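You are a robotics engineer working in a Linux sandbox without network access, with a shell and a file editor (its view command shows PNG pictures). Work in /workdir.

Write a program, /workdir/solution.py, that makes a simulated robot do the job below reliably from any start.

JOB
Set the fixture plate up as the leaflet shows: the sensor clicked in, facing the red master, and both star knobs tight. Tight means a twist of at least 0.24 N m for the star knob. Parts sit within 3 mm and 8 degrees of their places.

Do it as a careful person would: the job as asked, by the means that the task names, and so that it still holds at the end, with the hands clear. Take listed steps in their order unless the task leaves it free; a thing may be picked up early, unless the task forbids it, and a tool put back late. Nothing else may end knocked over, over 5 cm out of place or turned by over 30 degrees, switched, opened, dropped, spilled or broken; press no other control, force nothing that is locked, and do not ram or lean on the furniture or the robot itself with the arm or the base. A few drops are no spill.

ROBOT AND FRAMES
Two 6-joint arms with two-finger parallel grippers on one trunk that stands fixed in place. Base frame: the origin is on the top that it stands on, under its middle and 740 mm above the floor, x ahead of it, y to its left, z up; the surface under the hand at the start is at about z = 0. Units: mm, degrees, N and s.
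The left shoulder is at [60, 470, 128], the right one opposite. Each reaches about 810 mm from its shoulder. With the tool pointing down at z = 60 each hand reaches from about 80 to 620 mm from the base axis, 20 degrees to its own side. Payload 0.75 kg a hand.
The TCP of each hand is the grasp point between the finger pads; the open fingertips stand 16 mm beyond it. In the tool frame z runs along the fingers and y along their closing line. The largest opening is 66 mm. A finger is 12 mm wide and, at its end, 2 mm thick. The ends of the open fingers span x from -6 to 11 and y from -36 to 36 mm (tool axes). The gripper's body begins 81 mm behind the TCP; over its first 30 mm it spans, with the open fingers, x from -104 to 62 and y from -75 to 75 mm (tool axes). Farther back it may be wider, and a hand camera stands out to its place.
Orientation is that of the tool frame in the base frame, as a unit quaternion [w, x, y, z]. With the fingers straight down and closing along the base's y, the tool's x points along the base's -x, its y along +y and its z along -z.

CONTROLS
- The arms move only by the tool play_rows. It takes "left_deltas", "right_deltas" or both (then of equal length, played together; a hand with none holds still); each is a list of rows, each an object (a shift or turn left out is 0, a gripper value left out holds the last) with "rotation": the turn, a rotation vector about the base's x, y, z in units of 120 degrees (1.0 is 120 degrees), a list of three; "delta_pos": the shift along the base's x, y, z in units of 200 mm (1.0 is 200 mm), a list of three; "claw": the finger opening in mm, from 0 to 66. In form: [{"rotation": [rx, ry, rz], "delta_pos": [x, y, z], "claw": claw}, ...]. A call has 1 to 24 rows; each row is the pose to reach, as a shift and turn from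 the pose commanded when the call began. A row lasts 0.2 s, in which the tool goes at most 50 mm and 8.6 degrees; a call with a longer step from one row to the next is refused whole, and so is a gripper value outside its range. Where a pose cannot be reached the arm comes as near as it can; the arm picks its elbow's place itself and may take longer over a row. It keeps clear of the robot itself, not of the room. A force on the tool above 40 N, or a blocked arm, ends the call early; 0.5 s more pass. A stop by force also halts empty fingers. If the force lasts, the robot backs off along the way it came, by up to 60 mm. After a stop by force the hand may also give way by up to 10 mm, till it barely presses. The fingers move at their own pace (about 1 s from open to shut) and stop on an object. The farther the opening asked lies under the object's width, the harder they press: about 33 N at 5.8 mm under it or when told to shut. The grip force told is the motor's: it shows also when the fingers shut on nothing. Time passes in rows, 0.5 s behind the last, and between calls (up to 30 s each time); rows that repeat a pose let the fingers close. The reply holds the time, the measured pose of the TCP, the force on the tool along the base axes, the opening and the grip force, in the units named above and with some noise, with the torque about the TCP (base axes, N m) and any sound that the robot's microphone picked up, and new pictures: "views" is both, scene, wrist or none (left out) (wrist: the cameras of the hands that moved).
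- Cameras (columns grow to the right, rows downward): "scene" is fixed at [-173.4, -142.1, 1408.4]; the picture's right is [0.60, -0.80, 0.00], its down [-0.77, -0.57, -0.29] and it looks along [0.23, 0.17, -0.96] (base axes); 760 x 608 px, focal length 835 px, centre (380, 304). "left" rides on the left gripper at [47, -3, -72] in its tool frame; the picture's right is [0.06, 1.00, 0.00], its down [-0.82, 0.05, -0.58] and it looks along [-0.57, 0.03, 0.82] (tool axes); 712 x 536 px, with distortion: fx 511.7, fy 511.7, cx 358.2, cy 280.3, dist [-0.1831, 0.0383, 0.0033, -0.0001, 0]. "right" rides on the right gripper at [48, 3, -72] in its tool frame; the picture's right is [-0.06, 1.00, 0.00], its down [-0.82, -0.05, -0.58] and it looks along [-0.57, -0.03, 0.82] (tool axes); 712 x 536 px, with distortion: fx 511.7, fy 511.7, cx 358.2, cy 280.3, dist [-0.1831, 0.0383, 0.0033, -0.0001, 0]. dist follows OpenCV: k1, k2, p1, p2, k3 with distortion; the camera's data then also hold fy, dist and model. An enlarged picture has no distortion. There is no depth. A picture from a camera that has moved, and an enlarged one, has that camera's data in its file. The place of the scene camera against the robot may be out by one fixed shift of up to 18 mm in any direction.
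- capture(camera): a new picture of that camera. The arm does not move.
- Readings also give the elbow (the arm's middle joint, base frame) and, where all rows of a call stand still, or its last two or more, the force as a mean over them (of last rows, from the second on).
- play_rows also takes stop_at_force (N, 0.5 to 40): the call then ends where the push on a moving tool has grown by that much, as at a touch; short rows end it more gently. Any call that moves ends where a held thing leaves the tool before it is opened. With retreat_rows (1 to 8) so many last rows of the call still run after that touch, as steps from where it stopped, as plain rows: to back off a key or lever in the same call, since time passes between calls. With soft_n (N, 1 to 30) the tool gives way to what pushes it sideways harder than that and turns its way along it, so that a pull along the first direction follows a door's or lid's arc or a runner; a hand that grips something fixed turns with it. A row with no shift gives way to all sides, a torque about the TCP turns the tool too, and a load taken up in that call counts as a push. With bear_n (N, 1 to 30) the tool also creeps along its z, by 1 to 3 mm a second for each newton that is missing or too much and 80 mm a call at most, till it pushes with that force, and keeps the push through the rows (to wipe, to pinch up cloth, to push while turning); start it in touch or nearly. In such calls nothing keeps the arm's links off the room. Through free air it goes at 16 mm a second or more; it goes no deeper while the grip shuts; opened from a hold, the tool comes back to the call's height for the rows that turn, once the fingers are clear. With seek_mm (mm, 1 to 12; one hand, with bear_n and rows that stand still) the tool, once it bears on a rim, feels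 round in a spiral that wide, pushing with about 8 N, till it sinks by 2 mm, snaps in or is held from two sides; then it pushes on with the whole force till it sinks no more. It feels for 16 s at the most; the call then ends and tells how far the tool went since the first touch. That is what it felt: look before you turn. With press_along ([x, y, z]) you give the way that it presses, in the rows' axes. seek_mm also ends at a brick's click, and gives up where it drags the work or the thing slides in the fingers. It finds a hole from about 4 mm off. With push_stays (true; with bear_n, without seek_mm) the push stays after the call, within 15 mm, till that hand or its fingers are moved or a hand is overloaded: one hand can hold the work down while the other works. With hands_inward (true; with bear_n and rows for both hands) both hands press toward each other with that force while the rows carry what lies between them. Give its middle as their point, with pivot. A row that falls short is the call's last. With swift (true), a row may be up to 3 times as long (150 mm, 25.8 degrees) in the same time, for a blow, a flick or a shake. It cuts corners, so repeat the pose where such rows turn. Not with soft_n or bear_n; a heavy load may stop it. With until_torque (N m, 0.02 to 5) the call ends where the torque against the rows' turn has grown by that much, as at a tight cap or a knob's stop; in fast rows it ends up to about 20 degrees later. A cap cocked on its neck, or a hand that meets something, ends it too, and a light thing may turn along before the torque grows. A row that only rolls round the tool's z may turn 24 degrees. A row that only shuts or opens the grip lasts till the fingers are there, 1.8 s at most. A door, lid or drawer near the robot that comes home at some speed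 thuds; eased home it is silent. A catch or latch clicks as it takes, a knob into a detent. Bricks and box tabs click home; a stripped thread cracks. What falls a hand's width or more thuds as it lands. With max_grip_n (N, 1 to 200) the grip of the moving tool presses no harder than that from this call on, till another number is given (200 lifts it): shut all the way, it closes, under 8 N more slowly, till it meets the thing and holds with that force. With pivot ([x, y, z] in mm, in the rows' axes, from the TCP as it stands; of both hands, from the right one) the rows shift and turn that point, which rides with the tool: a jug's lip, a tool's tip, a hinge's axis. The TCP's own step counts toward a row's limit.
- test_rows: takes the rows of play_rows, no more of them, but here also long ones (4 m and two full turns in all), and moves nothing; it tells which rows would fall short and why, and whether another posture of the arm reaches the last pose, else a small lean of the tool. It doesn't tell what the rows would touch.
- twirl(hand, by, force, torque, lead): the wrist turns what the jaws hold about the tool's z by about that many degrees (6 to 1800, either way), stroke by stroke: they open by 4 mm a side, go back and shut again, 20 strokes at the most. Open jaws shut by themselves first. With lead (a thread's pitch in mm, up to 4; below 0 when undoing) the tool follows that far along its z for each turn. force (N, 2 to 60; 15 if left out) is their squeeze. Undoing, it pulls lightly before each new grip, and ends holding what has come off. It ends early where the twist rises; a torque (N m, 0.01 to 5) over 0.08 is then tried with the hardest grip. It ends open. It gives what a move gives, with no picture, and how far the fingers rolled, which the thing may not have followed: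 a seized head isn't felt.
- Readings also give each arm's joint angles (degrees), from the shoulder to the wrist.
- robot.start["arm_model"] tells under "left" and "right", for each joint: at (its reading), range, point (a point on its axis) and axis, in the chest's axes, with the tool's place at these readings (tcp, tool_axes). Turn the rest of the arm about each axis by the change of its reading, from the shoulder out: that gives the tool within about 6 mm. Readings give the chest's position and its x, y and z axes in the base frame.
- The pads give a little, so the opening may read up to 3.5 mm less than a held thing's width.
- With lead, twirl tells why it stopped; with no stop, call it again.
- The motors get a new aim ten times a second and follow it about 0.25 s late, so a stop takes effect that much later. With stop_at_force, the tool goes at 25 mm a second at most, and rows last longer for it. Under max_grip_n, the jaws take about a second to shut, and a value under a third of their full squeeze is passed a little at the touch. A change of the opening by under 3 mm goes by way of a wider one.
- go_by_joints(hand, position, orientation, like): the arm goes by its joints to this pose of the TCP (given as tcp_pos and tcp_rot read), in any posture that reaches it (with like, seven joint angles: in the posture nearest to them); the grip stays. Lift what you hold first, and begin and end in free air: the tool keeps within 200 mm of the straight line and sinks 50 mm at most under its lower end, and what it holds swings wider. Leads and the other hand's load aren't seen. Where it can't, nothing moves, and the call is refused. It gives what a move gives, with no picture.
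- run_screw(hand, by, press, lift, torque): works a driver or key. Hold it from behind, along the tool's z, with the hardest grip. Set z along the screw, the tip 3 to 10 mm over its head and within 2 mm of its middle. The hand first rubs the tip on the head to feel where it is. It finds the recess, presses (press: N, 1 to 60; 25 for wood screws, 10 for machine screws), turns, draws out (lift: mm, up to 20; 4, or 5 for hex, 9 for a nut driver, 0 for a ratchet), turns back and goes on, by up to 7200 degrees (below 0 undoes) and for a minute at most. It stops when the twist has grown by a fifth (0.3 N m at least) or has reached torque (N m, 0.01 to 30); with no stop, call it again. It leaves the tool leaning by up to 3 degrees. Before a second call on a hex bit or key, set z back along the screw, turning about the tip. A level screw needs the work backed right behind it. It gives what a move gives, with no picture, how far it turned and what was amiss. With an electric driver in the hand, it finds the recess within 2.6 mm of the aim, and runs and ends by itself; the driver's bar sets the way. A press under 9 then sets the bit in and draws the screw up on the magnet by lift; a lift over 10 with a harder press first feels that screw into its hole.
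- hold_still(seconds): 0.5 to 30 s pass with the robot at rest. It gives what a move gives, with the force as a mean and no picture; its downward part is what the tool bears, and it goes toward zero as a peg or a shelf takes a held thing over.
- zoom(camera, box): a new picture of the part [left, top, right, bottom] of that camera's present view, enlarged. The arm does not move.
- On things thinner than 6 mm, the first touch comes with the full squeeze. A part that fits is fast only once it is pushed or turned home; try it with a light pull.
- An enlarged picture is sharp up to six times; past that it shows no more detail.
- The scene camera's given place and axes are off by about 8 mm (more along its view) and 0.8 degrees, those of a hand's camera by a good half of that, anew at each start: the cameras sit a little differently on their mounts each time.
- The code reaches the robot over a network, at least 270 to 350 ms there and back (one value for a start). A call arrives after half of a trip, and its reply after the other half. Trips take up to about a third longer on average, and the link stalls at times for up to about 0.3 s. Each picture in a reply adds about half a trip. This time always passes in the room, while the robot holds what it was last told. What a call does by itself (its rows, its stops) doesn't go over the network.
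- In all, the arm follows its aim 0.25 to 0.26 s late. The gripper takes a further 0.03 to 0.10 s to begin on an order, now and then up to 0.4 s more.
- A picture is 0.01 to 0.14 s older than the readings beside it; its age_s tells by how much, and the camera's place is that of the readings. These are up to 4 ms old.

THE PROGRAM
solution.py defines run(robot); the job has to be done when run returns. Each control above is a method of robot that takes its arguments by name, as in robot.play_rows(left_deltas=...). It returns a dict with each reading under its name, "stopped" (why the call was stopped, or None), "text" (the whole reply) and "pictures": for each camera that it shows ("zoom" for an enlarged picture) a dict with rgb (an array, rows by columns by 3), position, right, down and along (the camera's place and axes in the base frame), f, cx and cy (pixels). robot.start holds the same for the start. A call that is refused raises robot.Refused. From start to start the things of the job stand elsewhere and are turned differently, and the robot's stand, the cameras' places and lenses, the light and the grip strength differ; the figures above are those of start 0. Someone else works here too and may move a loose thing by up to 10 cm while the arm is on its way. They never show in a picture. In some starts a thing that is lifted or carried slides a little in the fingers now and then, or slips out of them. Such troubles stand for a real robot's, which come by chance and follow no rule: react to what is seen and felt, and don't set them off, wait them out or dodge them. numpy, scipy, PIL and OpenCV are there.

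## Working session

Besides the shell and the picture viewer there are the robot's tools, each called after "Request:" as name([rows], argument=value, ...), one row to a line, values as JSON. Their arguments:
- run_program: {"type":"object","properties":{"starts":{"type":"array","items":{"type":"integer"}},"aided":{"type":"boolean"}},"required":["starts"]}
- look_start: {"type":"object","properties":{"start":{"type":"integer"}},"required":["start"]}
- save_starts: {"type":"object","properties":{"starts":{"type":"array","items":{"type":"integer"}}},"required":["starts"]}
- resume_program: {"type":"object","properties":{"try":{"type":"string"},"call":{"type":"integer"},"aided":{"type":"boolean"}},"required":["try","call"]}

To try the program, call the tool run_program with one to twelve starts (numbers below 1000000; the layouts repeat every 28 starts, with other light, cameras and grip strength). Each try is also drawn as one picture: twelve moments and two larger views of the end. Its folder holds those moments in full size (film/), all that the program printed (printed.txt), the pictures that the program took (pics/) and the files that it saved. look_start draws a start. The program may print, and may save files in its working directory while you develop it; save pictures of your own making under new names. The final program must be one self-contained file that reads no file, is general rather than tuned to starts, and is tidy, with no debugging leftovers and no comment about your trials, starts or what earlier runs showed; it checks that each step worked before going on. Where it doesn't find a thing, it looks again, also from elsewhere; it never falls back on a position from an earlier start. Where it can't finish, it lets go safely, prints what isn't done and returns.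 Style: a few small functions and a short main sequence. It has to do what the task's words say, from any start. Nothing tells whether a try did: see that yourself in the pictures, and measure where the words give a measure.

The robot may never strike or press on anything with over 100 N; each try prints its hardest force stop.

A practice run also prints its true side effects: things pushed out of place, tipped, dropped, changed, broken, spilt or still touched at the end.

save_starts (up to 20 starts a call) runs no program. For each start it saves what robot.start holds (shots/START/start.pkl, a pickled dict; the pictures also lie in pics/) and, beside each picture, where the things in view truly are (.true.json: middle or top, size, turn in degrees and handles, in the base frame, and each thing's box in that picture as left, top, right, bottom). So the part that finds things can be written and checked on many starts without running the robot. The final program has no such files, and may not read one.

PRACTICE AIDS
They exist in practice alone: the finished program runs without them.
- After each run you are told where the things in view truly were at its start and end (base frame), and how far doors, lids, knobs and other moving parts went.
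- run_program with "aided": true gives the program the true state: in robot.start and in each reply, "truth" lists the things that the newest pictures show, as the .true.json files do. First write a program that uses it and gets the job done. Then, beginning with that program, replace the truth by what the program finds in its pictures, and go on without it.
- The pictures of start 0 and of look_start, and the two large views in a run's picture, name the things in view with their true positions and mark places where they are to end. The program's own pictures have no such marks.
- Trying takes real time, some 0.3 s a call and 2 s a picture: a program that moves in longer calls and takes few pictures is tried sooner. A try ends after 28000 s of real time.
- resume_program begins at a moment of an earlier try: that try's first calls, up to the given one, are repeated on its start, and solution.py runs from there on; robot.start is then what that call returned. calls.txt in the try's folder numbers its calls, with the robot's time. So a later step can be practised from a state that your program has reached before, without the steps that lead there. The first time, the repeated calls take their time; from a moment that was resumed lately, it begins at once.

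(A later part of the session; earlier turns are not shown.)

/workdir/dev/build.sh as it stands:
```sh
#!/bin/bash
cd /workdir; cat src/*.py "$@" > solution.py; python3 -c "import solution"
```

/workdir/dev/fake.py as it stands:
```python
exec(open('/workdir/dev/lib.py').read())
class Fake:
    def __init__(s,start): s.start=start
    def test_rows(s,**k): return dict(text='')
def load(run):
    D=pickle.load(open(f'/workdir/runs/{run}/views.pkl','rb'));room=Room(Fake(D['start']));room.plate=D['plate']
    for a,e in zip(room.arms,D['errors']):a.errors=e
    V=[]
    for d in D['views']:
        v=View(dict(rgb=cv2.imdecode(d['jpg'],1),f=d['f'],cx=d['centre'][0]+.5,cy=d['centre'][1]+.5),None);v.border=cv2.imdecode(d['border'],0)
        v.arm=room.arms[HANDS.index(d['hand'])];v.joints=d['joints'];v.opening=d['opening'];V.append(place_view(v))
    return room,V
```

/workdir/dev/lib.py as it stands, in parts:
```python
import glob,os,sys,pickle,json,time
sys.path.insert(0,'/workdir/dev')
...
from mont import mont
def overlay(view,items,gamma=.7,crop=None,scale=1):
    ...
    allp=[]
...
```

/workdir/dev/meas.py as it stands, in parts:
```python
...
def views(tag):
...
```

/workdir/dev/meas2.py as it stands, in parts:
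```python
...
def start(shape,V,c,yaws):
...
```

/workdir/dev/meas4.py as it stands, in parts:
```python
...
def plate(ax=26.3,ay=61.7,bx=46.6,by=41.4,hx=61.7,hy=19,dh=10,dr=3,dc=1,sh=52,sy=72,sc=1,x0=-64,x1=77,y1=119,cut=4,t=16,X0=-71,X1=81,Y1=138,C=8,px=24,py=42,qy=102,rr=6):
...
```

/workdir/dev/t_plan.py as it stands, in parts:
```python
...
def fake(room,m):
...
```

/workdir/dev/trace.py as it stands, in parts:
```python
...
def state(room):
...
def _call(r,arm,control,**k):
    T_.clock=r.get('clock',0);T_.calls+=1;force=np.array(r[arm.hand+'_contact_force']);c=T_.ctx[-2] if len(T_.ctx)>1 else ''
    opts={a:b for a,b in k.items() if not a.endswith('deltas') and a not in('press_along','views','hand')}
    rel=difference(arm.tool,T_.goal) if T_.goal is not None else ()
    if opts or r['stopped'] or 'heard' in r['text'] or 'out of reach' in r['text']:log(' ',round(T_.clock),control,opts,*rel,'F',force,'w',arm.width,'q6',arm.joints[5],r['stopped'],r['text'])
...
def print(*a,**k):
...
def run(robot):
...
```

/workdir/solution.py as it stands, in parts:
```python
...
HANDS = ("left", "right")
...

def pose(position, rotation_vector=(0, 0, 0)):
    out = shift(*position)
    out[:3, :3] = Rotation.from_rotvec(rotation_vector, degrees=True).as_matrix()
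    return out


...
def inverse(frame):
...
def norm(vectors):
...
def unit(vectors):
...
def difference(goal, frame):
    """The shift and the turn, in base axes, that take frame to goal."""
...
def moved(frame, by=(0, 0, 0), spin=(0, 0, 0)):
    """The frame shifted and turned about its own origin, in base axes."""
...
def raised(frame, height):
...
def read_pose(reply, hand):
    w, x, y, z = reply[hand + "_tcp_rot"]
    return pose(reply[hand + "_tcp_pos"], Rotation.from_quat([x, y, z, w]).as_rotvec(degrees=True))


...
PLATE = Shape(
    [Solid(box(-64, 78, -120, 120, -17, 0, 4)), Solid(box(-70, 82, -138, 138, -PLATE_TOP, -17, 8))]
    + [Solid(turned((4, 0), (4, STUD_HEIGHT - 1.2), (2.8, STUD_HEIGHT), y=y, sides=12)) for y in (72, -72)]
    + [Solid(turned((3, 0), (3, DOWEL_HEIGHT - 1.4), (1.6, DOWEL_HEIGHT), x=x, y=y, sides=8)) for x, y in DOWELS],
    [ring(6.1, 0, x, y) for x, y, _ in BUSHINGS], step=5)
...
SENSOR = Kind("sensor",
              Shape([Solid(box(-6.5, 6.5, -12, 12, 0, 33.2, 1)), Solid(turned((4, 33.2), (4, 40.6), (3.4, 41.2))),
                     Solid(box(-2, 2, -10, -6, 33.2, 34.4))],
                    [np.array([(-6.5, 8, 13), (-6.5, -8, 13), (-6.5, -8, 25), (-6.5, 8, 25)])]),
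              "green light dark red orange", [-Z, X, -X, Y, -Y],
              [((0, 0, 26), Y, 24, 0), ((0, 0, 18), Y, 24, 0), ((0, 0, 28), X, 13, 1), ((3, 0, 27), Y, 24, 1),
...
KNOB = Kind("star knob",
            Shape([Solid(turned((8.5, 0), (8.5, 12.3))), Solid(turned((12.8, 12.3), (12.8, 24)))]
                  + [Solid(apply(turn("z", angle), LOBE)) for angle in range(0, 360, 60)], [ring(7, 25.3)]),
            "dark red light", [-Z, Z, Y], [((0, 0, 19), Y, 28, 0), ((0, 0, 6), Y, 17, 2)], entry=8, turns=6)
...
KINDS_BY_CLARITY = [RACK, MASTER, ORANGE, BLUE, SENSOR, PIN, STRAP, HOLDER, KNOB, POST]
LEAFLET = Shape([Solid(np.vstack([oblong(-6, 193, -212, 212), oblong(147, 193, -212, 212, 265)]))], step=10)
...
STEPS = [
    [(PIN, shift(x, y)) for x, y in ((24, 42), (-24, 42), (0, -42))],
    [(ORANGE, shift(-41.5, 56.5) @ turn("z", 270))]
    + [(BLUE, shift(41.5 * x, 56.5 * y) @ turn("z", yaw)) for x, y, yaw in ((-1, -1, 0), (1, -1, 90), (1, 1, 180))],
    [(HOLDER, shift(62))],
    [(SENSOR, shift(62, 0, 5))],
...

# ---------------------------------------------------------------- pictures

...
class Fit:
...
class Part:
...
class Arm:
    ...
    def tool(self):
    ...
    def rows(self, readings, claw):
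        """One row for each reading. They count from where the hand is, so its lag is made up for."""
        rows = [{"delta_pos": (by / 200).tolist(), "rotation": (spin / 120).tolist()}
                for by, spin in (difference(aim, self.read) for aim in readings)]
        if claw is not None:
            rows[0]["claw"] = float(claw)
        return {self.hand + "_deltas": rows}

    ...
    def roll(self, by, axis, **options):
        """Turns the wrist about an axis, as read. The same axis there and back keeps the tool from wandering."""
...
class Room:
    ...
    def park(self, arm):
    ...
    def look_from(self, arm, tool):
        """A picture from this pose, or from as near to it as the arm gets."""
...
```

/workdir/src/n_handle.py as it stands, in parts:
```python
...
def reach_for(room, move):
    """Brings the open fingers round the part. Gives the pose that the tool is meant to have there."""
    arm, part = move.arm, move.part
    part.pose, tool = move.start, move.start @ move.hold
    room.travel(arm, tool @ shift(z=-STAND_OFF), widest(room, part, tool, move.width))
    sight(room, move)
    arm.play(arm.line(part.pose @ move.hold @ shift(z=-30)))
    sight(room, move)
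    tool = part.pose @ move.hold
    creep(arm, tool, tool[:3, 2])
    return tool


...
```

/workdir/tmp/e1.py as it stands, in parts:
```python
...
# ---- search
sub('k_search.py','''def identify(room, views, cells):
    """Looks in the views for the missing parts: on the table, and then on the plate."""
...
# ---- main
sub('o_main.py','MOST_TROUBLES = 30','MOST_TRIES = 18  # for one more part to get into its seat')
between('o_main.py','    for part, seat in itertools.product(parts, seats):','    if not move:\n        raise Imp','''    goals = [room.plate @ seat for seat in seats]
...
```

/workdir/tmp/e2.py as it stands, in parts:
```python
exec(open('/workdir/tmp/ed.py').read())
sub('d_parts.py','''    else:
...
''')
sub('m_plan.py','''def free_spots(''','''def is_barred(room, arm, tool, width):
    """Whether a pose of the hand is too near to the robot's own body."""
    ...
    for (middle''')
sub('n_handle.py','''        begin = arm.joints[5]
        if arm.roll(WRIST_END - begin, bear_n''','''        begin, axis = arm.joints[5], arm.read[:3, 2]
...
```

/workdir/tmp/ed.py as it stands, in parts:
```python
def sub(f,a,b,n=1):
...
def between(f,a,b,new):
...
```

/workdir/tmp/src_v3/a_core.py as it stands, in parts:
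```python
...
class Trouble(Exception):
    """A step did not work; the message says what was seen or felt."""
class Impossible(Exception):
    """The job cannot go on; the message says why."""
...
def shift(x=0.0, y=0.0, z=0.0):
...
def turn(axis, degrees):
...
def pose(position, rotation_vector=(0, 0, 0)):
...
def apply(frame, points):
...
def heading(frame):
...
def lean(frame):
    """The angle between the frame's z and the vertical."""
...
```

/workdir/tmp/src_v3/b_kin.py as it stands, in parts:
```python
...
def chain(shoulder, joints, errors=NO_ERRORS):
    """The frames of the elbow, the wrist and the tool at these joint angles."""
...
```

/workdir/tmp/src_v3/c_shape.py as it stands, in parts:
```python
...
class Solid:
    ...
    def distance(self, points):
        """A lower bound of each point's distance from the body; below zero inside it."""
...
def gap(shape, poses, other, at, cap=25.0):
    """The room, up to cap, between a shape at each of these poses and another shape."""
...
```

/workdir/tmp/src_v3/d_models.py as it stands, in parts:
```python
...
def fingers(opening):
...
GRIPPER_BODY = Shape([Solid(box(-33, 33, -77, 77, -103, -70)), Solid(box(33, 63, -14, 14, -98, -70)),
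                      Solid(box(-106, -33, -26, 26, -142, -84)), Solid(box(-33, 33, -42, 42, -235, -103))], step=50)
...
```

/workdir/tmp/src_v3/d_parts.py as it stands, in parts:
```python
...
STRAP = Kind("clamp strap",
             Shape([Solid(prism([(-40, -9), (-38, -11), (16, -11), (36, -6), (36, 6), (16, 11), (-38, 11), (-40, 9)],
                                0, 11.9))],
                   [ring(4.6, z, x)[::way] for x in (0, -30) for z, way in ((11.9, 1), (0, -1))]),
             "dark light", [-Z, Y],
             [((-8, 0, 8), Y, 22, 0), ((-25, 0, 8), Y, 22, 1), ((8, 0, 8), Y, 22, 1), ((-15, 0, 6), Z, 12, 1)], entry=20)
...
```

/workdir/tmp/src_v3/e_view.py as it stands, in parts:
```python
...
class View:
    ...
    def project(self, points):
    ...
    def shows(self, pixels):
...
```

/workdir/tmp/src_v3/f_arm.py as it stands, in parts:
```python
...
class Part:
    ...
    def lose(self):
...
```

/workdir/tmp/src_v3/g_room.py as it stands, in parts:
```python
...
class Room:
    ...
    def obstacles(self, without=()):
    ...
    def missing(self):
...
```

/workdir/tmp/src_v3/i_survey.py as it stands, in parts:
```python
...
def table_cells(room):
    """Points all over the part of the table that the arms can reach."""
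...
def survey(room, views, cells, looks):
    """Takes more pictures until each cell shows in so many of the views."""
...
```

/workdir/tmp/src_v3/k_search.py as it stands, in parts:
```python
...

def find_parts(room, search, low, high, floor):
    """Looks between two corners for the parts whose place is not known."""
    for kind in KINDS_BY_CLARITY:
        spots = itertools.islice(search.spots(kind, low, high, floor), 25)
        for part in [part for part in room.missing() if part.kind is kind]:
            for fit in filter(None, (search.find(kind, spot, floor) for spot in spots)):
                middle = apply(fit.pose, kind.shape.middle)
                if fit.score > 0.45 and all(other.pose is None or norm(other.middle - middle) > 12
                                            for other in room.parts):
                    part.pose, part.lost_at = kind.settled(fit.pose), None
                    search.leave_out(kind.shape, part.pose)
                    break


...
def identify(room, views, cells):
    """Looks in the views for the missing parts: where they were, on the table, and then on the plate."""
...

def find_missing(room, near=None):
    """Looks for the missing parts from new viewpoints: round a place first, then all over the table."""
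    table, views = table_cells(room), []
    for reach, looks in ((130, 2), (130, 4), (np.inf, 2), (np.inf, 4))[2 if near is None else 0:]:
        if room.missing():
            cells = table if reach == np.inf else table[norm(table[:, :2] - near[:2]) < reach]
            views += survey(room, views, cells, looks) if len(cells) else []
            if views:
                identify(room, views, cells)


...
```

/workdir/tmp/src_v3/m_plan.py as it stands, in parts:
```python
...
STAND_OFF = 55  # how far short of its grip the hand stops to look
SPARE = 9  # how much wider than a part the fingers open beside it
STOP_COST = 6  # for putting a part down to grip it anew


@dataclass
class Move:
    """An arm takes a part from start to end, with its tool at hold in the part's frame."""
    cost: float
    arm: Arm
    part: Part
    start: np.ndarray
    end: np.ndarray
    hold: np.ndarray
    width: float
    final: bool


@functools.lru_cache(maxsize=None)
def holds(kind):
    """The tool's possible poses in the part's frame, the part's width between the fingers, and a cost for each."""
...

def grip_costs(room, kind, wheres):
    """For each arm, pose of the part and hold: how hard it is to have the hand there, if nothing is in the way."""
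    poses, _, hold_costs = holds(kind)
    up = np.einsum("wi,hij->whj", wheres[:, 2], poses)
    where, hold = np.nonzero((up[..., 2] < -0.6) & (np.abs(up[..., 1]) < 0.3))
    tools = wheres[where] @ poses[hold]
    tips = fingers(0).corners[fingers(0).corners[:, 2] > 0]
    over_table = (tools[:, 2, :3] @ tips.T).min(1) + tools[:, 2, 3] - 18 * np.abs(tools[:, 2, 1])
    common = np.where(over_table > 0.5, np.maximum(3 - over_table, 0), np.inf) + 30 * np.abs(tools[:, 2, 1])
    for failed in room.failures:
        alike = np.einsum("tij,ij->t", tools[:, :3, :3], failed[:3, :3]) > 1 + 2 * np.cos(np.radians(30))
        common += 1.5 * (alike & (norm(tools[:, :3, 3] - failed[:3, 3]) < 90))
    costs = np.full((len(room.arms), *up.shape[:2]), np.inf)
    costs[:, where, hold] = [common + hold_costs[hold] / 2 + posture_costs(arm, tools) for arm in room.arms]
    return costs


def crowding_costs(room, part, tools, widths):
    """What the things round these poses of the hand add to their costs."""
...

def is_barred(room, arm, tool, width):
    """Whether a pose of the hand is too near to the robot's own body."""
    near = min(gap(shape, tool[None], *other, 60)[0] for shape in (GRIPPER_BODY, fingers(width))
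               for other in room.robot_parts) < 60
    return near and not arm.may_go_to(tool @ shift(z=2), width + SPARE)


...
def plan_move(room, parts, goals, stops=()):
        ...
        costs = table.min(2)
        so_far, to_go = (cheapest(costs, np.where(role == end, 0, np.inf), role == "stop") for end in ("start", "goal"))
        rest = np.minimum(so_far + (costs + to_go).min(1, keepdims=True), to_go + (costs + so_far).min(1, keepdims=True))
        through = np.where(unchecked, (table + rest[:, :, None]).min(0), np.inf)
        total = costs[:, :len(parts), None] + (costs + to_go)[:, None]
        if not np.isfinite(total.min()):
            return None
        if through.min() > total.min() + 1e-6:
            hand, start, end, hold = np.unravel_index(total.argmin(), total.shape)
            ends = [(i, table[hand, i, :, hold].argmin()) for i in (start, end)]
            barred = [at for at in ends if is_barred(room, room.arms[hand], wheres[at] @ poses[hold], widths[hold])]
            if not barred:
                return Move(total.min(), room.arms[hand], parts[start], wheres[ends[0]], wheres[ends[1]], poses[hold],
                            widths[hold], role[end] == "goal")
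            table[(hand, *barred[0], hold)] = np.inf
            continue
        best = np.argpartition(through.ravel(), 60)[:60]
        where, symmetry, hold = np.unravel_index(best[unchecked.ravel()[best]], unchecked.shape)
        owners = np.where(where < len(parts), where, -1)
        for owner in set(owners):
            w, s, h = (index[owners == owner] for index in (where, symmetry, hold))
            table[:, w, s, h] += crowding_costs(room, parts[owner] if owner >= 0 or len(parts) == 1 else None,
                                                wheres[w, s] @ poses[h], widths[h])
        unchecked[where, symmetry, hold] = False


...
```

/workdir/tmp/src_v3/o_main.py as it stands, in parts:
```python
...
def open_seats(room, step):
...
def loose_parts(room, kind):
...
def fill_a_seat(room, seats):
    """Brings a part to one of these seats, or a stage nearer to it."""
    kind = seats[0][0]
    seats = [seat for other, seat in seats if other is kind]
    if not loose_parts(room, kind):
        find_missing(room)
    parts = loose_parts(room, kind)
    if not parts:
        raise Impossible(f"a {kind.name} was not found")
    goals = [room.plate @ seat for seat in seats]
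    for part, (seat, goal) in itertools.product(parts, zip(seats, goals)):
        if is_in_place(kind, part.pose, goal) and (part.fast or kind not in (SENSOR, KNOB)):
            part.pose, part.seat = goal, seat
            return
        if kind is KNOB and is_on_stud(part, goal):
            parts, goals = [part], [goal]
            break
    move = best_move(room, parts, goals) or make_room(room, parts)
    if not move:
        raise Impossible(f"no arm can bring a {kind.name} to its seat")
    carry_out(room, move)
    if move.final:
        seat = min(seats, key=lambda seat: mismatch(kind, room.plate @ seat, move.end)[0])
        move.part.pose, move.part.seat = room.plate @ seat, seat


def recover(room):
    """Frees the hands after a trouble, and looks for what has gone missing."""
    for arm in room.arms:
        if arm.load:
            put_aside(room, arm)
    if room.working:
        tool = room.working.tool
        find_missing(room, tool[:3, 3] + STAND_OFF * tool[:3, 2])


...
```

```bash
cd /workdir && rm dev/state.py && cat > dev/smoke.py <<'EOF'
"""Runs solution.py's set_up on an ideal fake robot from a run's first state. usage: smoke.py run [sNN]"""
import sys,os,pickle,tempfile
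run_=sys.argv[1];sn=sys.argv[2] if len(sys.argv)>2 else 's01'
src=open('/workdir/solution.py').read();os.chdir('/workdir/tmp');os.makedirs('smoke_'+run_,exist_ok=True);os.chdir('smoke_'+run_)
exec(compile(src,'solution.py','exec'))
D=pickle.load(open(f'/workdir/runs/{run_}/views.pkl','rb'));S=pickle.load(open(f'/workdir/runs/{run_}/{sn}.pkl','rb'))
class Ideal:
    class Refused(Exception):pass
    def __init__(s):
        s.start=D['start'];s.T={h:read_pose(s.start,h) for h in HANDS};s.w={h:66. for h in HANDS};s.clock=0;s.grip=20;s.move=None
    def reply(s,text='',stopped=None):
        r=dict(text=text,stopped=stopped,clock=s.clock,pictures={})
        for h in HANDS:
            r[h+'_tcp_pos']=s.T[h][:3,3];r[h+'_tcp_rot']=np.roll(Rotation.from_matrix(s.T[h][:3,:3]).as_quat(),1);r[h+'_width']=s.w[h];r[h+'_contact_force']=[0,0,0];r[h+'_ft_torque']=[0,0,0]
            C=s.T[h]@room.arms[HANDS.index(h)].mount
            r['pictures'][h]=dict(s.start['pictures'][h],position=C[:3,3],right=C[:3,0],down=C[:3,1],along=C[:3,2])
        return r
    def test_rows(s,**k):return s.reply()
    def hold_still(s,**k):return s.reply()
    def twirl(s,**k):s.clock+=30;s.w[k['hand']]=64;return s.reply(stopped='the twist at the wrist rose to the torque asked for')
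    def go_by_joints(s,hand,position,orientation,like=None):
        s.T[hand]=read_pose({hand+'_tcp_pos':position,hand+'_tcp_rot':orientation},hand);return s.reply()
    def play_rows(s,**k):
        h=next(h for h in HANDS if h+'_deltas' in k);rows=k[h+'_deltas'];T=last=s.T[h];arm=room.arms[HANDS.index(h)];text=''
        if not 1<=len(rows)<=24:raise s.Refused('rows')
        json.dumps(k)
        for r in rows:
            N=moved(T,np.array(r['delta_pos'])*200,np.array(r['rotation'])*120);by,spin=difference(N,last);last=N
            if norm(by)>50 or norm(spin)>(24 if abs(unit(spin)@N[:3,2])>.99 else 8.6):raise s.Refused(f'step {by} {spin}')
            if 'claw' in r:
                assert 0<=r['claw']<=66;s.w[h]=r['claw'] if r['claw']>0 else s.move.width-1
        s.T[h]=last;s.clock+=.9+.2*len(rows)
        if 'bear_n' in k and k['press_along'][2]<0 and arm.load and s.move.final:
            z=(s.move.end@inverse(arm.load.in_hand))[2,3]+(7 if arm.load.part.kind is KNOB else 0);s.T[h]=raised(last,z-arm.tool[2,3])
            if k['bear_n']>8 and arm.load.part.kind is SENSOR:text='heard: snap'
        return s.reply(text)
import json
robot=Ideal();room=Room(robot);room.plate=S['plate'];NAME={k.name:k for k in KINDS_BY_CLARITY};seats=[s for st in STEPS for k,s in st]
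for a,e,w in zip(room.arms,S['errors'],S['wood']):a.errors=e;a.wood=w
room.parts=[Part(NAME[n],T,None if i is None else seats[i]) for n,T,i in S['parts']]
room.fixed=[(PLATE,room.plate)]+([] if S['leaf'] is None else [(LEAFLET,S['leaf'])])
def fit_edges(shape,start,*a,**k):return Fit(start,.7,100)
def save_view(*a):return 0
_co_=carry_out
def carry_out(room,move):robot.move=move;_co_(room,move)
def get_bearings(room):
    for a in room.arms:room.park(a);room.look_from(a,a.tool)
Room=lambda robot:room
run(robot)
EOF
export OMP_NUM_THREADS=1 OPENBLAS_NUM_THREADS=1; dev/build.sh dev/trace.py; time python3 dev/smoke.py 022_start56 2>&1 | tail -5; grep -E "^==|!!|TRACE|^end" tmp/smoke_022_start56/log.txt | cut -c1-150; for r in runs/022_*; do echo $r $(grep -c NONE $r/log.txt) $(grep -E "^identify" $r/log.txt | cut -c1-30 | tr '\n' ' '); done
```

```text
Step 4: the sensor lies otherwise than it seemed.
Step 4: the sensor lies otherwise than it seemed.
Step 4: the sensor lies otherwise than it seemed.
Stopped: too much has gone wrong.
Not done: sensor, heel post, heel post, master, clamp strap, clamp strap, star knob, star knob.
== 10 rest pin right final 2.42 [180.4 31.2 12.0] 0 > [308.3 -47.0 32.0] 0 tilt 0 0 w 16
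== 47 rest pin left final 2.83 [431.8 115.4 12.0] 0 > [333.7 36.6 32.0] 0 tilt 0 0 w 16
== 88 rest pin left final 2.83 [314.9 323.5 12.0] 0 > [285.7 37.4 32.0] 0 tilt 0 0 w 16
== 145 orange corner locator left final 1.12 [377.6 233.7 0.0] 0 > [268.5 52.2 32.0] 0 tilt 0 0 w 34
== 183 blue corner locator left final 1.12 [422.7 304.7 0.0] 0 > [351.5 50.8 32.0] 0 tilt 0 0 w 34
== 231 blue corner locator left final 1.67 [475.5 72.9 0.0] 0 > [266.6 -60.8 32.0] 0 tilt 8 8 w 34
== 265 blue corner locator right final 1.67 [447.1 -42.3 0.0] 0 > [349.6 -62.2 32.0] 0 tilt 8 8 w 34
== 338 sensor holder left final 2.51 [236.5 489.8 0.0] 0 > [371.0 -6.1 32.0] 0 tilt 8 8 w 24
== 389 sensor left final 1.82 [268.9 426.5 0.0] 0 > [371.0 -6.1 37.0] 0 tilt 8 8 w 24
!! 393 Step 4: the sensor lies otherwise than it seemed.
== 393 sensor left final 1.82 [268.9 426.5 0.0] 0 > [371.0 -6.1 37.0] 0 tilt 8 8 w 24
!! 404 Step 4: the sensor lies otherwise than it seemed.
== 404 sensor left final 3.32 [268.9 426.5 0.0] 0 > [371.0 -6.1 37.0] 0 tilt 8 8 w 24
!! 415 Step 4: the sensor lies otherwise than it seemed.
== 415 sensor left final 3.32 [268.9 426.5 0.0] 0 > [371.0 -6.1 37.0] 0 tilt 8 8 w 24
!! 425 Step 4: the sensor lies otherwise than it seemed.
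== 425 sensor left final 4.60 [268.9 426.5 0.0] 0 > [371.0 -6.1 37.0] 0 tilt 8 8 w 13
!! 431 Step 4: the sensor lies otherwise than it seemed.
== 431 sensor left final 4.60 [268.9 426.5 0.0] 0 > [371.0 -6.1 37.0] 0 tilt 8 8 w 13
!! 442 Step 4: the sensor lies otherwise than it seemed.
== 442 sensor left final 4.82 [268.9 426.5 0.0] 0 > [371.0 -6.1 37.0] 0 tilt 8 8 w 24
!! 459 Step 4: the sensor lies otherwise than it seemed.
== 459 sensor left final 4.82 [268.9 426.5 0.0] 0 > [371.0 -6.1 37.0] 0 tilt 8 8 w 24
!! 470 Step 4: the sensor lies otherwise than it seemed.
== 470 sensor left final 6.10 [268.9 426.5 0.0] 0 > [371.0 -6.1 37.0] 0 tilt 8 8 w 13
!! 475 Step 4: the sensor lies otherwise than it seemed.
!! 475 Stopped: too much has gone wrong.
!! 478 Not done: sensor, heel post, heel post, master, clamp strap, clamp strap, star knob, star knob.
end 478 s sim 243 calls 37 s real 40 cpu
runs/022_start56 0 identify 1 262 46 views 59 s p
runs/022_start57 0 identify 1 241 46 views 30 s p
runs/022_start58 0 identify 1 265 46 views 41 s p
runs/022_start59 0 identify 1 238 45 views 49 s p
runs/022_start60 0 identify 1 251 46 views 33 s p
runs/022_start61 0 identify 1 236 45 views 34 s p identify 2 299 2 views 1 s pin
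runs/022_start62 0 identify 1 256 45 views 48 s p
runs/022_start63 0 identify 1 275 47 views 40 s p
runs/022_start64 0 identify 1 249 46 views 38 s p
runs/022_start69 0 identify 1 242 47 views 40 s p
runs/022_start70 0 identify 1 264 46 views 41 s p
runs/022_start74 0 identify 1 272 45 views 34 s p
real	0m39.145s
user	0m39.319s
sys	0m0.515s
```

```bash
cd /workdir && sed -i 's/^def save_view(\*a):return 0/def save_view(*a):return 0\ndef likeness(kind,fit,views):return fit.score/' dev/smoke.py; export OMP_NUM_THREADS=1 OPENBLAS_NUM_THREADS=1; ls runs | grep 022_ | xargs -P2 -I{} sh -c 'python3 dev/smoke.py {} > tmp/smoke_{}.txt 2>&1'; for r in $(ls runs | grep 022_); do echo $r; tail -3 tmp/smoke_$r.txt; grep -E "STOP|TRACE|^end" tmp/smoke_$r/log.txt | cut -c1-130; done
```

```text
022_start56
The fixture is set up.
== 807 star knob right STOP 6.10 [485.4 -263.1 0.0] 0 > [110.0 0.0 0.0] 0 tilt 0 0 w 28
end 987 s sim 501 calls 75 s real 67 cpu
022_start57
Stopped: no arm can bring a clamp strap to its seat.
Not done: clamp strap, star knob, star knob.
== 315 blue corner locator left STOP 7.91 [176.7 299.5 0.0] 0 > [115.0 -5.0 0.0] 0 tilt 0 0 w 34
== 669 star knob right STOP 0.05 [390.6 -245.4 0.0] 0 > [110.0 0.0 0.0] 0 tilt 0 0 w 28
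end 710 s sim 396 calls 77 s real 67 cpu
022_start58
The fixture is set up.
end 958 s sim 478 calls 116 s real 80 cpu
022_start59
The fixture is set up.
== 817 star knob right STOP 6.10 [36.2 -236.3 0.0] 0 > [110.0 0.0 0.0] 0 tilt 0 0 w 28
end 996 s sim 499 calls 117 s real 84 cpu
022_start60
Step 5: the right arm finds no way to [104.  59.  63.].
Step 5: the right arm finds no way to [104.  59.  63.].
The fixture is set up.
end 979 s sim 497 calls 164 s real 160 cpu
022_start61
The fixture is set up.
== 322 sensor holder left STOP 9.71 [121.7 343.0 0.0] 0 > [120.0 0.0 0.0] 0 tilt 15 15 w 24
== 486 heel post right STOP 19.34 [213.9 87.6 17.6] 108 > [136.0 0.0 9.0] 90 tilt 11 8 w 18
end 1005 s sim 517 calls 76 s real 76 cpu
022_start62
The fixture is set up.
end 939 s sim 476 calls 62 s real 62 cpu
022_start63
The fixture is set up.
== 85 rest pin left STOP 40.25 [265.8 191.4 12.0] 180 > [70.0 160.0 8.0] 90 tilt 37 53 w 16
== 837 star knob right STOP 6.10 [302.7 -243.2 0.0] 0 > [110.0 0.0 0.0] 0 tilt 0 0 w 28
end 1018 s sim 519 calls 62 s real 63 cpu
022_start64
The fixture is set up.
== 298 blue corner locator left STOP 8.99 [547.4 164.6 0.0] 0 > [155.0 -5.0 0.0] 0 tilt 8 8 w 34
== 543 heel post left STOP 6.10 [340.2 233.2 11.0] 0 > [140.0 0.0 11.0] 0 tilt 0 0 w 18
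end 1084 s sim 530 calls 66 s real 66 cpu
022_start69
The fixture is set up.
== 282 blue corner locator left STOP 10.57 [123.9 366.1 0.0] 0 > [125.0 5.0 0.0] 0 tilt 22 22 w 34
== 409 sensor right STOP 20.08 [165.6 -63.0 6.5] 90 > [89.4 0.0 6.5] 90 tilt 0 0 w 24
== 554 heel post right STOP 18.52 [180.4 -45.0 9.0] 90 > [136.0 0.0 9.0] 90 tilt 0 0 w 18
end 1091 s sim 545 calls 92 s real 91 cpu
022_start70
The fixture is set up.
== 100 rest pin left STOP 46.57 [392.6 297.3 12.0] 180 > [90.0 20.0 12.0] 180 tilt 0 0 w 16
== 134 rest pin right STOP 38.49 [90.0 20.0 12.0] 180 > [340.0 -320.0 8.0] 90 tilt 38 53 w 16
== 892 star knob right STOP 6.10 [233.8 -385.6 0.0] 0 > [110.0 0.0 0.0] 0 tilt 0 0 w 28
end 1072 s sim 543 calls 72 s real 71 cpu
022_start74
Stopped: no arm can bring a clamp strap to its seat.
Not done: clamp strap, star knob, star knob.
== 80 rest pin left STOP 56.43 [315.3 235.9 12.0] 180 > [100.0 0.0 12.0] 180 tilt 15 15 w 8
== 120 rest pin right STOP 42.89 [100.0 -0.0 12.0] 180 > [410.0 -330.0 8.0] 90 tilt 38 53 w 16
end 661 s sim 384 calls 67 s real 69 cpu
```

```bash
cd /workdir && for r in 57 74; do grep -E "^==|!!" tmp/smoke_022_start$r/log.txt | tail -7 | cut -c1-150; ls tmp/smoke_022_start$r | tail -2; done; cat > dev/t_state.py <<'EOF'
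exec(open('/workdir/dev/fake.py').read())
def state(run,f):
    D=pickle.load(open(f'/workdir/runs/{run}/views.pkl','rb'));S=pickle.load(open(f,'rb'));room=Room(Fake(D['start']));room.plate=S['plate'];NAME={k.name:k for k in KINDS_BY_CLARITY};seats=[s for st in STEPS for k,s in st]
    for a,e,w,q in zip(room.arms,S['errors'],S['wood'],S['joints']):a.errors=e;a.wood=w;a.joints=q;a.read=chain(a.shoulder,q)[2]
    room.parts=[Part(NAME[n],T,None if i is None else seats[i]) for n,T,i in S['parts']]
    room.fixed=[(PLATE,room.plate)]+([] if S['leaf'] is None else [(LEAFLET,S['leaf'])])
    return room
EOF
cat > tmp/t1.py <<'EOF'
exec(open('/workdir/dev/t_state.py').read())
for r in('022_start57','022_start74'):
    room=state(r,sorted(glob.glob(f'/workdir/tmp/smoke_{r}/s*.pkl'))[-1]);print(r,room.plate[:3,3])
    part=loose_parts(room,STRAP)[0];goal=room.plate@open_seats(room,STEPS[6])[0][1];poses,widths,_=holds(STRAP)
    for name,T in(('start',part.pose),('goal',goal)):
        c=grip_costs(room,STRAP,T[None])[:,0]
        for h in(0,1):
            ok=np.isfinite(c[h]);cc=crowding_costs(room,part,T@poses[ok],widths[ok]) if ok.any() else np.zeros(0)
            print(name,T[:3,3],round(heading(T)),HANDS[h],ok.sum(),np.isfinite(cc).sum(),np.sort(c[h][ok]+cc)[:4])
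            if ok.any() and not np.isfinite(cc).any():
                tools=T@poses[ok]
                for sh,at in room.obstacles([part]):
                    g=np.array([gap(fingers(22+SPARE),tools,sh,at,9),gap(GRIPPER_BODY,tools,sh,at,20)-5])
                    if g.min()<.3:print('    ',at[:3,3],sh.radius.round(),(g<.3).sum(1),g.max(1))
EOF
python3 tmp/t1.py
```

```text
== 504 heel post left final 0.05 [405.0 320.5 11.0] 0 > [298.3 5.1 32.0] 0 tilt 0 0 w 18
== 543 heel post right final 4.68 [174.0 194.6 11.0] 0 > [299.0 -198.9 32.0] 0 tilt 38 38 w 18
== 592 master right final 0.05 [349.5 -461.9 0.0] 0 > [298.6 -96.9 44.0] 0 tilt 0 0 w 28
== 634 clamp strap right final 1.49 [248.1 -323.6 0.0] 0 > [298.4 -24.9 64.0] 0 tilt 0 0 w 22
== 669 star knob right STOP 0.05 [390.6 -245.4 0.0] 0 > [110.0 0.0 0.0] 0 tilt 0 0 w 28
!! 704 Stopped: no arm can bring a clamp strap to its seat.
!! 710 Not done: clamp strap, star knob, star knob.
s15.pkl
s16.pkl
== 444 sensor left final 1.36 [267.3 455.9 0.0] 0 > [312.4 49.8 37.0] 0 tilt 15 15 w 24
== 489 heel post left final 0.05 [71.8 164.8 11.0] 0 > [250.1 151.6 32.0] 0 tilt 0 0 w 18
== 529 heel post left final 0.46 [471.8 311.9 11.0] 0 > [250.6 -52.4 32.0] 0 tilt 0 0 w 18
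== 573 master right final 0.23 [287.7 -330.0 0.0] 0 > [250.4 49.6 44.0] 0 tilt 8 8 w 28
== 618 clamp strap left final 2.22 [369.2 96.4 0.0] 0 > [250.2 121.6 64.0] 0 tilt 8 8 w 22
!! 656 Stopped: no arm can bring a clamp strap to its seat.
!! 661 Not done: clamp strap, star knob, star knob.
s15.pkl
s16.pkl
022_start57 [298.63 -96.87  32.  ]
start [ 353.44 -207.06    0.55] -49 left 2 0 [inf inf]
     [298.63 -96.87  32.  ] 159.0 [2 2] [-10 -17]
     [274.48 -54.95  32.  ] 14.0 [0 2] [ 9 -5]
     [322.48 -54.78  32.  ] 14.0 [0 1] [9 3]
     [256.92 -40.52  32.  ] 27.0 [0 2] [  9 -22]
     [ 257.34 -153.52   32.  ] 27.0 [2 2] [-8 -6]
     [ 340.34 -153.21   32.  ] 27.0 [2 0] [-10  14]
     [339.92 -40.21  32.  ] 27.0 [0 2] [ 9 -6]
     [360.63 -96.64  32.  ] 30.0 [0 2] [ 5 -8]
     [360.63 -96.64  37.  ] 24.0 [0 2] [  9 -16]
     [ 299.   -198.86   32.  ] 27.0 [2 0] [-1 15]
     [298.63 -96.87  44.  ] 71.0 [2 2] [-10 -28]
     [298.37 -24.87  64.  ] 40.0 [0 2] [ 9 -3]
start [ 353.44 -207.06    0.55] -49 right 54 0 [inf inf inf inf]
     [298.63 -96.87  32.  ] 159.0 [54 15] [-7 15]
     [274.48 -54.95  32.  ] 14.0 [0 5] [ 9 15]
     [322.48 -54.78  32.  ] 14.0 [0 1] [ 9 15]
     [256.92 -40.52  32.  ] 27.0 [0 5] [ 9 15]
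     [ 257.34 -153.52   32.  ] 27.0 [3 4] [ 9 15]
     [ 340.34 -153.21   32.  ] 27.0 [31  0] [ 9 15]
     [339.92 -40.21  32.  ] 27.0 [0 3] [ 9 15]
     [360.63 -96.64  32.  ] 30.0 [ 0 12] [ 9 15]
     [360.63 -96.64  37.  ] 24.0 [ 0 17] [ 9 15]
     [ 299.   -198.86   32.  ] 27.0 [29  0] [ 9 15]
     [298.63 -96.87  44.  ] 71.0 [16 20] [ 9 15]
     [298.37 -24.87  64.  ] 40.0 [0 2] [ 9 15]
goal [ 298.89 -168.86   64.  ] 90 left 77 9 [5.75 5.79 6.04 6.71]
goal [ 298.89 -168.86   64.  ] 90 right 406 346 [0.02 0.02 0.11 0.11]
022_start74 [250.37  49.61  32.  ]
start [351.85 -12.59   0.  ] -97 left 91 0 [inf inf inf inf]
     [250.37  49.61  32.  ] 159.0 [91 16] [-1 15]
     [274.26  91.67  32.  ] 14.0 [ 0 13] [ 9 15]
     [291.73 106.21  32.  ] 27.0 [ 0 25] [ 9 15]
     [312.37  49.76  32.  ] 30.0 [75 25] [ 9 15]
     [312.37  49.76  37.  ] 24.0 [69 57] [ 9 15]
     [250.37  49.61  44.  ] 71.0 [ 0 42] [ 9 15]
start [351.85 -12.59   0.  ] -97 right 91 0 [inf inf inf inf]
     [250.37  49.61  32.  ] 159.0 [91  5] [-2 15]
     [312.37  49.76  32.  ] 30.0 [12  0] [ 9 15]
     [312.37  49.76  37.  ] 24.0 [6 0] [ 9 15]
goal [250.54 -22.39  64.  ] 90 left 249 166 [0.02 0.15 0.21 0.33]
goal [250.54 -22.39  64.  ] 90 right 308 288 [0.02 0.02 0.11 0.11]
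```

```bash
cd /workdir && cat src/d_models.py; sed -n 1,119p src/c_shape.py | grep -n "def \|class " ; cat dev/t_find.py; python3 - <<'EOF'
exec(open('/workdir/dev/t_state.py').read())
ims=[]
for r,at in(('022_start57',(353,-207,0)),('022_start74',(352,-12,0))):
    room,V=load(r);S=pickle.load(open(f'/workdir/runs/{r}/s01.pkl','rb'));T=min((T for n,T,i in S['parts'] if n=='clamp strap'),key=lambda T:norm(T[:3,3]-at))
    V=[v for v in V if v.shows(v.project(np.array(at,float)))];V.sort(key=lambda v:norm(v.pose[:3,3]-at))
    ims+=[overlay(v,[(STRAP.shape,T)],crop=330,scale=1.5) for v in V[:4]]
cv2.imwrite('tmp/m.png',np.vstack([np.hstack(ims[:4]),np.hstack(ims[4:])]))
EOF
```

```text
# ---------------------------------------------------------------- the robot and the plate

PAD_MIDDLE = 2.5  # along the tool's x


@functools.lru_cache(maxsize=None)
def fingers(opening):
    one = np.vstack([oblong(-2, 8.5, 0, 1.5, 16), oblong(-21, 27, 4.5, 25, -38), oblong(-27, 27, 4.5, 25, -48),
                     oblong(-21, 21, 5, 25, -75)]) + [0, opening / 2, 0]
    return Shape([Solid(one), Solid(one * [1, -1, 1])], step=10)


GRIPPER_BODY = Shape([Solid(box(-33, 33, -77, 77, -103, -70)), Solid(box(33, 63, -14, 14, -98, -70)),
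                      Solid(box(-106, -33, -26, 26, -142, -84)), Solid(box(-33, 33, -42, 42, -235, -103))], step=50)
ARM_FOOT = Shape([Solid(box(-102, 102, -102, 102, 0, 5, 59)), Solid(turned((66, 5), (66, 170), sides=12)),
                  Solid(box(-215, -66, -65, 65, 0, 80))], step=50)
TRUNK = Shape([Solid(turned((47, 0), (47, 50), sides=12)), Solid(turned((30, 50), (30, 800), sides=12))], step=50)
# Where things may stand, as long as the table has not been looked over.
UNSEEN = Shape([Solid(box(-100, 900, -900, 900, 0, 95)),
                Solid(np.vstack([oblong(400, 900, -500, 500), oblong(600, 900, -500, 500, 290)]))], step=500)

PLATE_TOP, DOWEL_HEIGHT, STUD_HEIGHT = 32.0, 11.0, 52.0
BUSHINGS = np.array([(x, y, 0.0) for x in (-24, 0, 24) for y in (42, -42)] + [(0, 102, 0), (0, -102, 0)])
DOWELS = [(a * x, b * y) for x, y in ((26.5, 62), (47, 41.5)) for a in (1, -1) for b in (1, -1)] + [(62, 19), (62, -19)]
PLATE = Shape(
    [Solid(box(-64, 78, -120, 120, -17, 0, 4)), Solid(box(-70, 82, -138, 138, -PLATE_TOP, -17, 8))]
    + [Solid(turned((4, 0), (4, STUD_HEIGHT - 1.2), (2.8, STUD_HEIGHT), y=y, sides=12)) for y in (72, -72)]
    + [Solid(turned((3, 0), (3, DOWEL_HEIGHT - 1.4), (1.6, DOWEL_HEIGHT), x=x, y=y, sides=8)) for x, y in DOWELS],
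    [ring(6.1, 0, x, y) for x, y, _ in BUSHINGS], step=5)
PLATE_FACE = Shape(PLATE.solids[:1], step=50)
5:def ring(radius, z=0.0, x=0.0, y=0.0, sides=24):
10:def oblong(x0, x1, y0, y1, z=0.0, cut=0.0):
17:def prism(outline, z0, z1):
21:def box(x0, x1, y0, y1, z0, z1, cut=0.0):
25:def turned(*profile, x=0.0, y=0.0, sides=24):
30:def edge_samples(start, end, normal_a, normal_b, step):
37:class Solid:
40:    def __init__(self, corners):
48:    def edges(self, step):
55:    def distance(self, points):
59:    def hides(self, points, eye):
67:class Shape:
70:    def __init__(self, solids, marks=(), step=1.5):
88:    def seen_edges(self, eye):
97:    def hides(self, points, eye):
106:def gap(shape, poses, other, at, cap=25.0):
exec(open('dev/truth.py').read())
for run in [RUNS[int(i)] if i.isdigit() and len(i)<2 else i for i in sys.argv[1:]]:
    room,V=prep(run);t=time.time();T=truth(int(run.split('start')[1]))
    room.fixed=[(PLATE,room.plate),(LEAFLET,find_leaflet(Search(V,room.robot_parts+[(PLATE,room.plate)])))]
    identify(room,V,table_cells(room));print(run,'missing',[p.kind.name for p in room.missing()],round(time.time()-t))
    for p in room.parts:
        ts=[t for t in T if KINDS.get(t['name']) is p.kind]
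        if p.pose is None or not ts:continue
        t=min(ts,key=lambda t:norm(p.middle-t['centre']));yaw=wrap(heading(p.pose)-YAW0.get(p.kind,0)-t['yaw'],360/p.kind.turns)
        if norm(p.middle-t['centre'])<40 and (abs(lean(p.pose)-t['tilt'])>2 or abs(yaw)>8 and p.kind.turns<20 or abs(p.middle[2]-t['centre'][2])>2 or t['tilt']>3):print('  ',p.kind.name,(p.middle-t['centre']).round(),'yaw',round(yaw),'lean',round(lean(p.pose)),t['tilt'])
    pickle.dump([(p.kind.name,p.pose) for p in room.parts],open(f'runs/{run}/parts.pkl','wb'))
```

View /workdir/tmp/m.png

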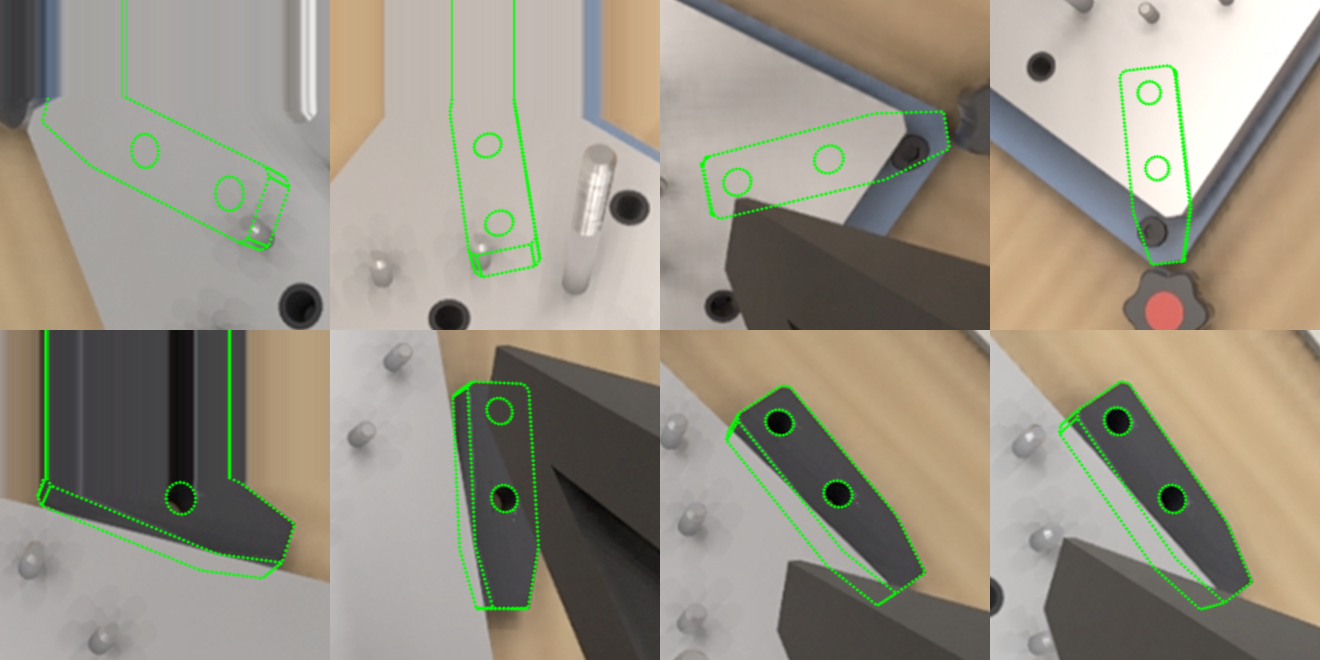

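```bash
cd /workdir && python3 - <<'EOF'
exec(open('/workdir/tmp/ed.py').read())
f='m_plan.py'
sub(f,'''STOP_COST = 6  # for putting a part down to grip it anew
''','''STOP_COST = 6  # for putting a part down to grip it anew
SIDE_LEANS = shift(z=12) @ turn("x", [0, 8, -8, 15, -15]) @ shift(z=-12)  # of the tool, about its fingertips
''')
sub(f,'''    """An arm takes a part from start to end, with its tool at hold in the part's frame."""''',
'''    """An arm takes a part from start to end, with its tool at hold in the part's frame.

    The tool comes to the part at way_in; from a lean to one side, the fingers turn the part as they shut."""''')
sub(f,'''    hold: np.ndarray
    width: float
    final: bool
''','''    hold: np.ndarray
    way_in: np.ndarray
    width: float
    final: bool
''')
sub(f,'''def is_barred(''','''def lean_costs(room, part, tools, widths):
    """The crowding costs of these grips on a part, for each lean to the side. A lean is a last resort."""
    costs = np.full((len(SIDE_LEANS), len(tools)), np.inf)
    costs[0] = crowding_costs(room, part, tools, widths)
    for i, side_lean in enumerate(SIDE_LEANS[1:], 1):
        leaning = tools @ side_lean
        tried = (costs[0] > 3) & (tip_heights(leaning, widths + SPARE) > 0.5)
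        costs[i, tried] = crowding_costs(room, part, leaning[tried], widths[tried]) + 2 + lean(side_lean) / 8
    return costs


def is_barred(''')
sub(f,'''def grip_costs(''','''def tip_heights(tools, openings):
    """How far the lowest corner of the fingertips is over the table."""
    tips = fingers(0).corners[fingers(0).corners[:, 2] > 0]
    return (tools[:, 2, :3] @ tips.T).min(1) + tools[:, 2, 3] - openings / 2 * np.abs(tools[:, 2, 1])


def grip_costs(''')
sub(f,'''    tips = fingers(0).corners[fingers(0).corners[:, 2] > 0]
    over_table = (tools[:, 2, :3] @ tips.T).min(1) + tools[:, 2, 3] - 18 * np.abs(tools[:, 2, 1])
''','''    over_table = tip_heights(tools, 36)
''')
between(f,'''            hand, start, end, hold = np.unravel_index''','''        best = np.argpartition''','''            hand, start, end, hold = np.unravel_index(total.argmin(), total.shape)
            arm, ends = room.arms[hand], [(i, table[hand, i, :, hold].argmin()) for i in (start, end)]
            barred = [at for at in ends if is_barred(room, arm, wheres[at] @ poses[hold], widths[hold])]
            if not barred:
                leans = lean_costs(room, parts[start], wheres[ends[0]] @ poses[[hold]], widths[[hold]])
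                return Move(total.min(), arm, parts[start], wheres[ends[0]], wheres[ends[1]], poses[hold],
                            poses[hold] @ SIDE_LEANS[leans.argmin()], widths[hold], role[end] == "goal")
            table[(hand, *barred[0], hold)] = np.inf
            continue
''')
sub(f,'''            table[:, w, s, h] += crowding_costs(room, parts[owner] if owner >= 0 or len(parts) == 1 else None,
                                                wheres[w, s] @ poses[h], widths[h])
''','''            grips = wheres[w, s] @ poses[h], widths[h]
            table[:, w, s, h] += (lean_costs(room, parts[owner], *grips).min(0) if owner >= 0 else
                                  crowding_costs(room, parts[0] if len(parts) == 1 else None, *grips))
''')
f='n_handle.py'
sub(f,'move.start, move.start @ move.hold','move.start, move.start @ move.way_in')
sub(f,'part.pose @ move.hold @ shift(z=-30)','part.pose @ move.way_in @ shift(z=-30)')
sub(f,'    tool = part.pose @ move.hold\n','    tool = part.pose @ move.way_in\n')
f='k_search.py'
sub(f,'''                middle = apply(fit.pose, kind.shape.middle)
                if fit.score > 0.45 and all(other.pose is None or norm(other.middle - middle) > 12
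                                            for other in room.parts):
''','''                if fit.score > 0.45 and is_vacant(room, apply(fit.pose, kind.shape.middle)):
''')
sub(f,'''def find_parts(''','''def is_vacant(room, point):
    """Whether a part can have its middle here: not inside the plate, nor where another has its own."""
    depth = -min(slab.distance(apply(inverse(room.plate), point)) for slab in PLATE.solids[:2])
    return depth < 3 and all(part.pose is None or norm(part.middle - point) > 12 for part in room.parts)


def find_parts(''')
between(f,'def find_missing(','def get_bearings(','''def find_missing(room):
    """Looks for the missing parts from new viewpoints: round their last places first, then all over the table."""
    table, views = table_cells(room), []
    for reach, looks in ((130, 2), (130, 4), (np.inf, 2), (np.inf, 4)):
        near = np.full(len(table), reach == np.inf)
        for part in room.missing():
            if part.lost_at is not None:
                near |= norm(table[:, :2] - part.lost_at[:2, 3]) < reach
        if room.missing() and near.any():
            views += survey(room, views, table[near], looks)
            if views:
                identify(room, views, table[near])


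''')
f='o_main.py'
sub(f,'''    if room.working:
        tool = room.working.tool
        find_missing(room, tool[:3, 3] + STAND_OFF * tool[:3, 2])
''','''    find_missing(room)
''')
sub(f,'''        raise Impossible(f"no arm can bring a {kind.name} to its seat")
''','''        for part in parts:
            part.lose()
        raise Trouble(f"no arm can bring a {kind.name} to its seat from where it seems to be")
''')
EOF
sed -n 55,58p src/c_shape.py; sed -n 106,119p src/c_shape.py; cat src/i_survey.py; dev/build.sh dev/trace.py;export OMP_NUM_THREADS=1 OPENBLAS_NUM_THREADS=1; (python3 dev/smoke.py 022_start74 | tail -3; grep -E "strap|TRACE|^end" tmp/smoke_022_start74/log.txt | cut -c1-130) & python3 dev/t_find.py 022_start57; wait
```

```text
    def distance(self, points):
        """A lower bound of each point's distance from the body; below zero inside it."""
        return (points @ self.planes[:, :3].T + self.planes[:, 3]).max(-1)

def gap(shape, poses, other, at, cap=25.0):
    """The room, up to cap, between a shape at each of these poses and another shape."""
    there = inverse(at) @ poses
    room = np.full(len(poses), cap)
    if norm(apply(there, shape.middle[None]) - other.middle).min() > shape.radius + other.radius + cap:
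        return room
    back = inverse(there)
    for mine, theirs in itertools.product(shape.solids, other.solids):
        near = np.maximum(theirs.distance(apply(there, mine.middle[None]))[:, 0] - mine.radius,
                          mine.distance(apply(back, theirs.middle[None]))[:, 0] - theirs.radius) < room
        if near.any():
            room[near] = np.min([room[near], theirs.distance(apply(there[near], mine.frame)).min(1),
                                 mine.distance(apply(back[near], theirs.frame)).min(1)], 0)
    return room


# ---------------------------------------------------------------- looking over the table

def table_cells(room):
    """Points all over the part of the table that the arms can reach."""
    cells = np.mgrid[-40:620:30, -630:631:30, 10:11].reshape(3, -1).T.astype(float)
    keep = np.min([norm(cells - arm.shoulder) for arm in room.arms], 0) < 640
    for shape, at in room.robot_parts:
        keep &= np.min([solid.distance(apply(inverse(at), cells)) for solid in shape.solids], 0) > 0
    return cells[keep]


def coverage(room, view, cameras, cells):
    """Which cells each of these camera poses would show well, judging by a view from the same camera."""
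    local = apply(inverse(cameras), cells)
    pixels = view.centre + view.f * local[..., :2] / np.maximum(local[..., 2:], 1)
    way = cameras[:, None, :3, 3] - cells
    good = (norm(way) < 480) & (unit(way)[..., 2] > 0.68)
    for margin in ((30, 0), (-30, 0), (0, 30), (0, -30)):
        good &= view.shows(pixels + margin)
    for row, camera in zip(good, cameras):
        for shape, at in room.robot_parts:
            if row.any():
                row[row] = ~shape.hides(apply(inverse(at), cells[row]), apply(inverse(at), camera[:3, 3]))
    return good


def survey(room, views, cells, looks):
    """Takes more pictures until each cell shows in so many of the views."""
    shown = sum(coverage(room, view, view.pose[None], cells)[0] for view in views)
    wanted = np.maximum(np.full(len(cells), looks) - shown, 0)
    arms = sorted(room.arms, key=lambda arm: arm is not room.working)
    options = []
    for arm in arms:
        tools = room.viewpoints(arm, cells, (300, 420), 2000, 35)
        options += zip(itertools.repeat(arm), tools, coverage(room, arm.open_view, tools @ arm.mount, cells))
    chosen = []
    while options and len(chosen) < 30:
        arm, tool, shown = options.pop(int(np.argmax([option[2] @ wanted ** 2 for option in options])))
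        if shown @ wanted ** 2 < 8:
            break
        chosen.append((arm, tool))
        wanted = np.maximum(wanted - shown, 0)
    return [room.look_from(arm, tool) for arm in arms
            for tool in travel_order(arm, [tool for owner, tool in chosen if owner is arm] or np.zeros((0, 4, 4)))]
022_start57 missing [] 44
The fixture is set up.
== 618 clamp strap left final 2.22 [369.2 96.4 0.0] 0 > [250.2 121.6 64.0] 0 tilt 8 8 w 22
== 656 clamp strap right final 7.66 [351.8 -12.6 0.0] 0 > [250.5 -22.4 64.0] 0 tilt 0 0 w 22
end 1030 s sim 535 calls 82 s real 84 cpu
```

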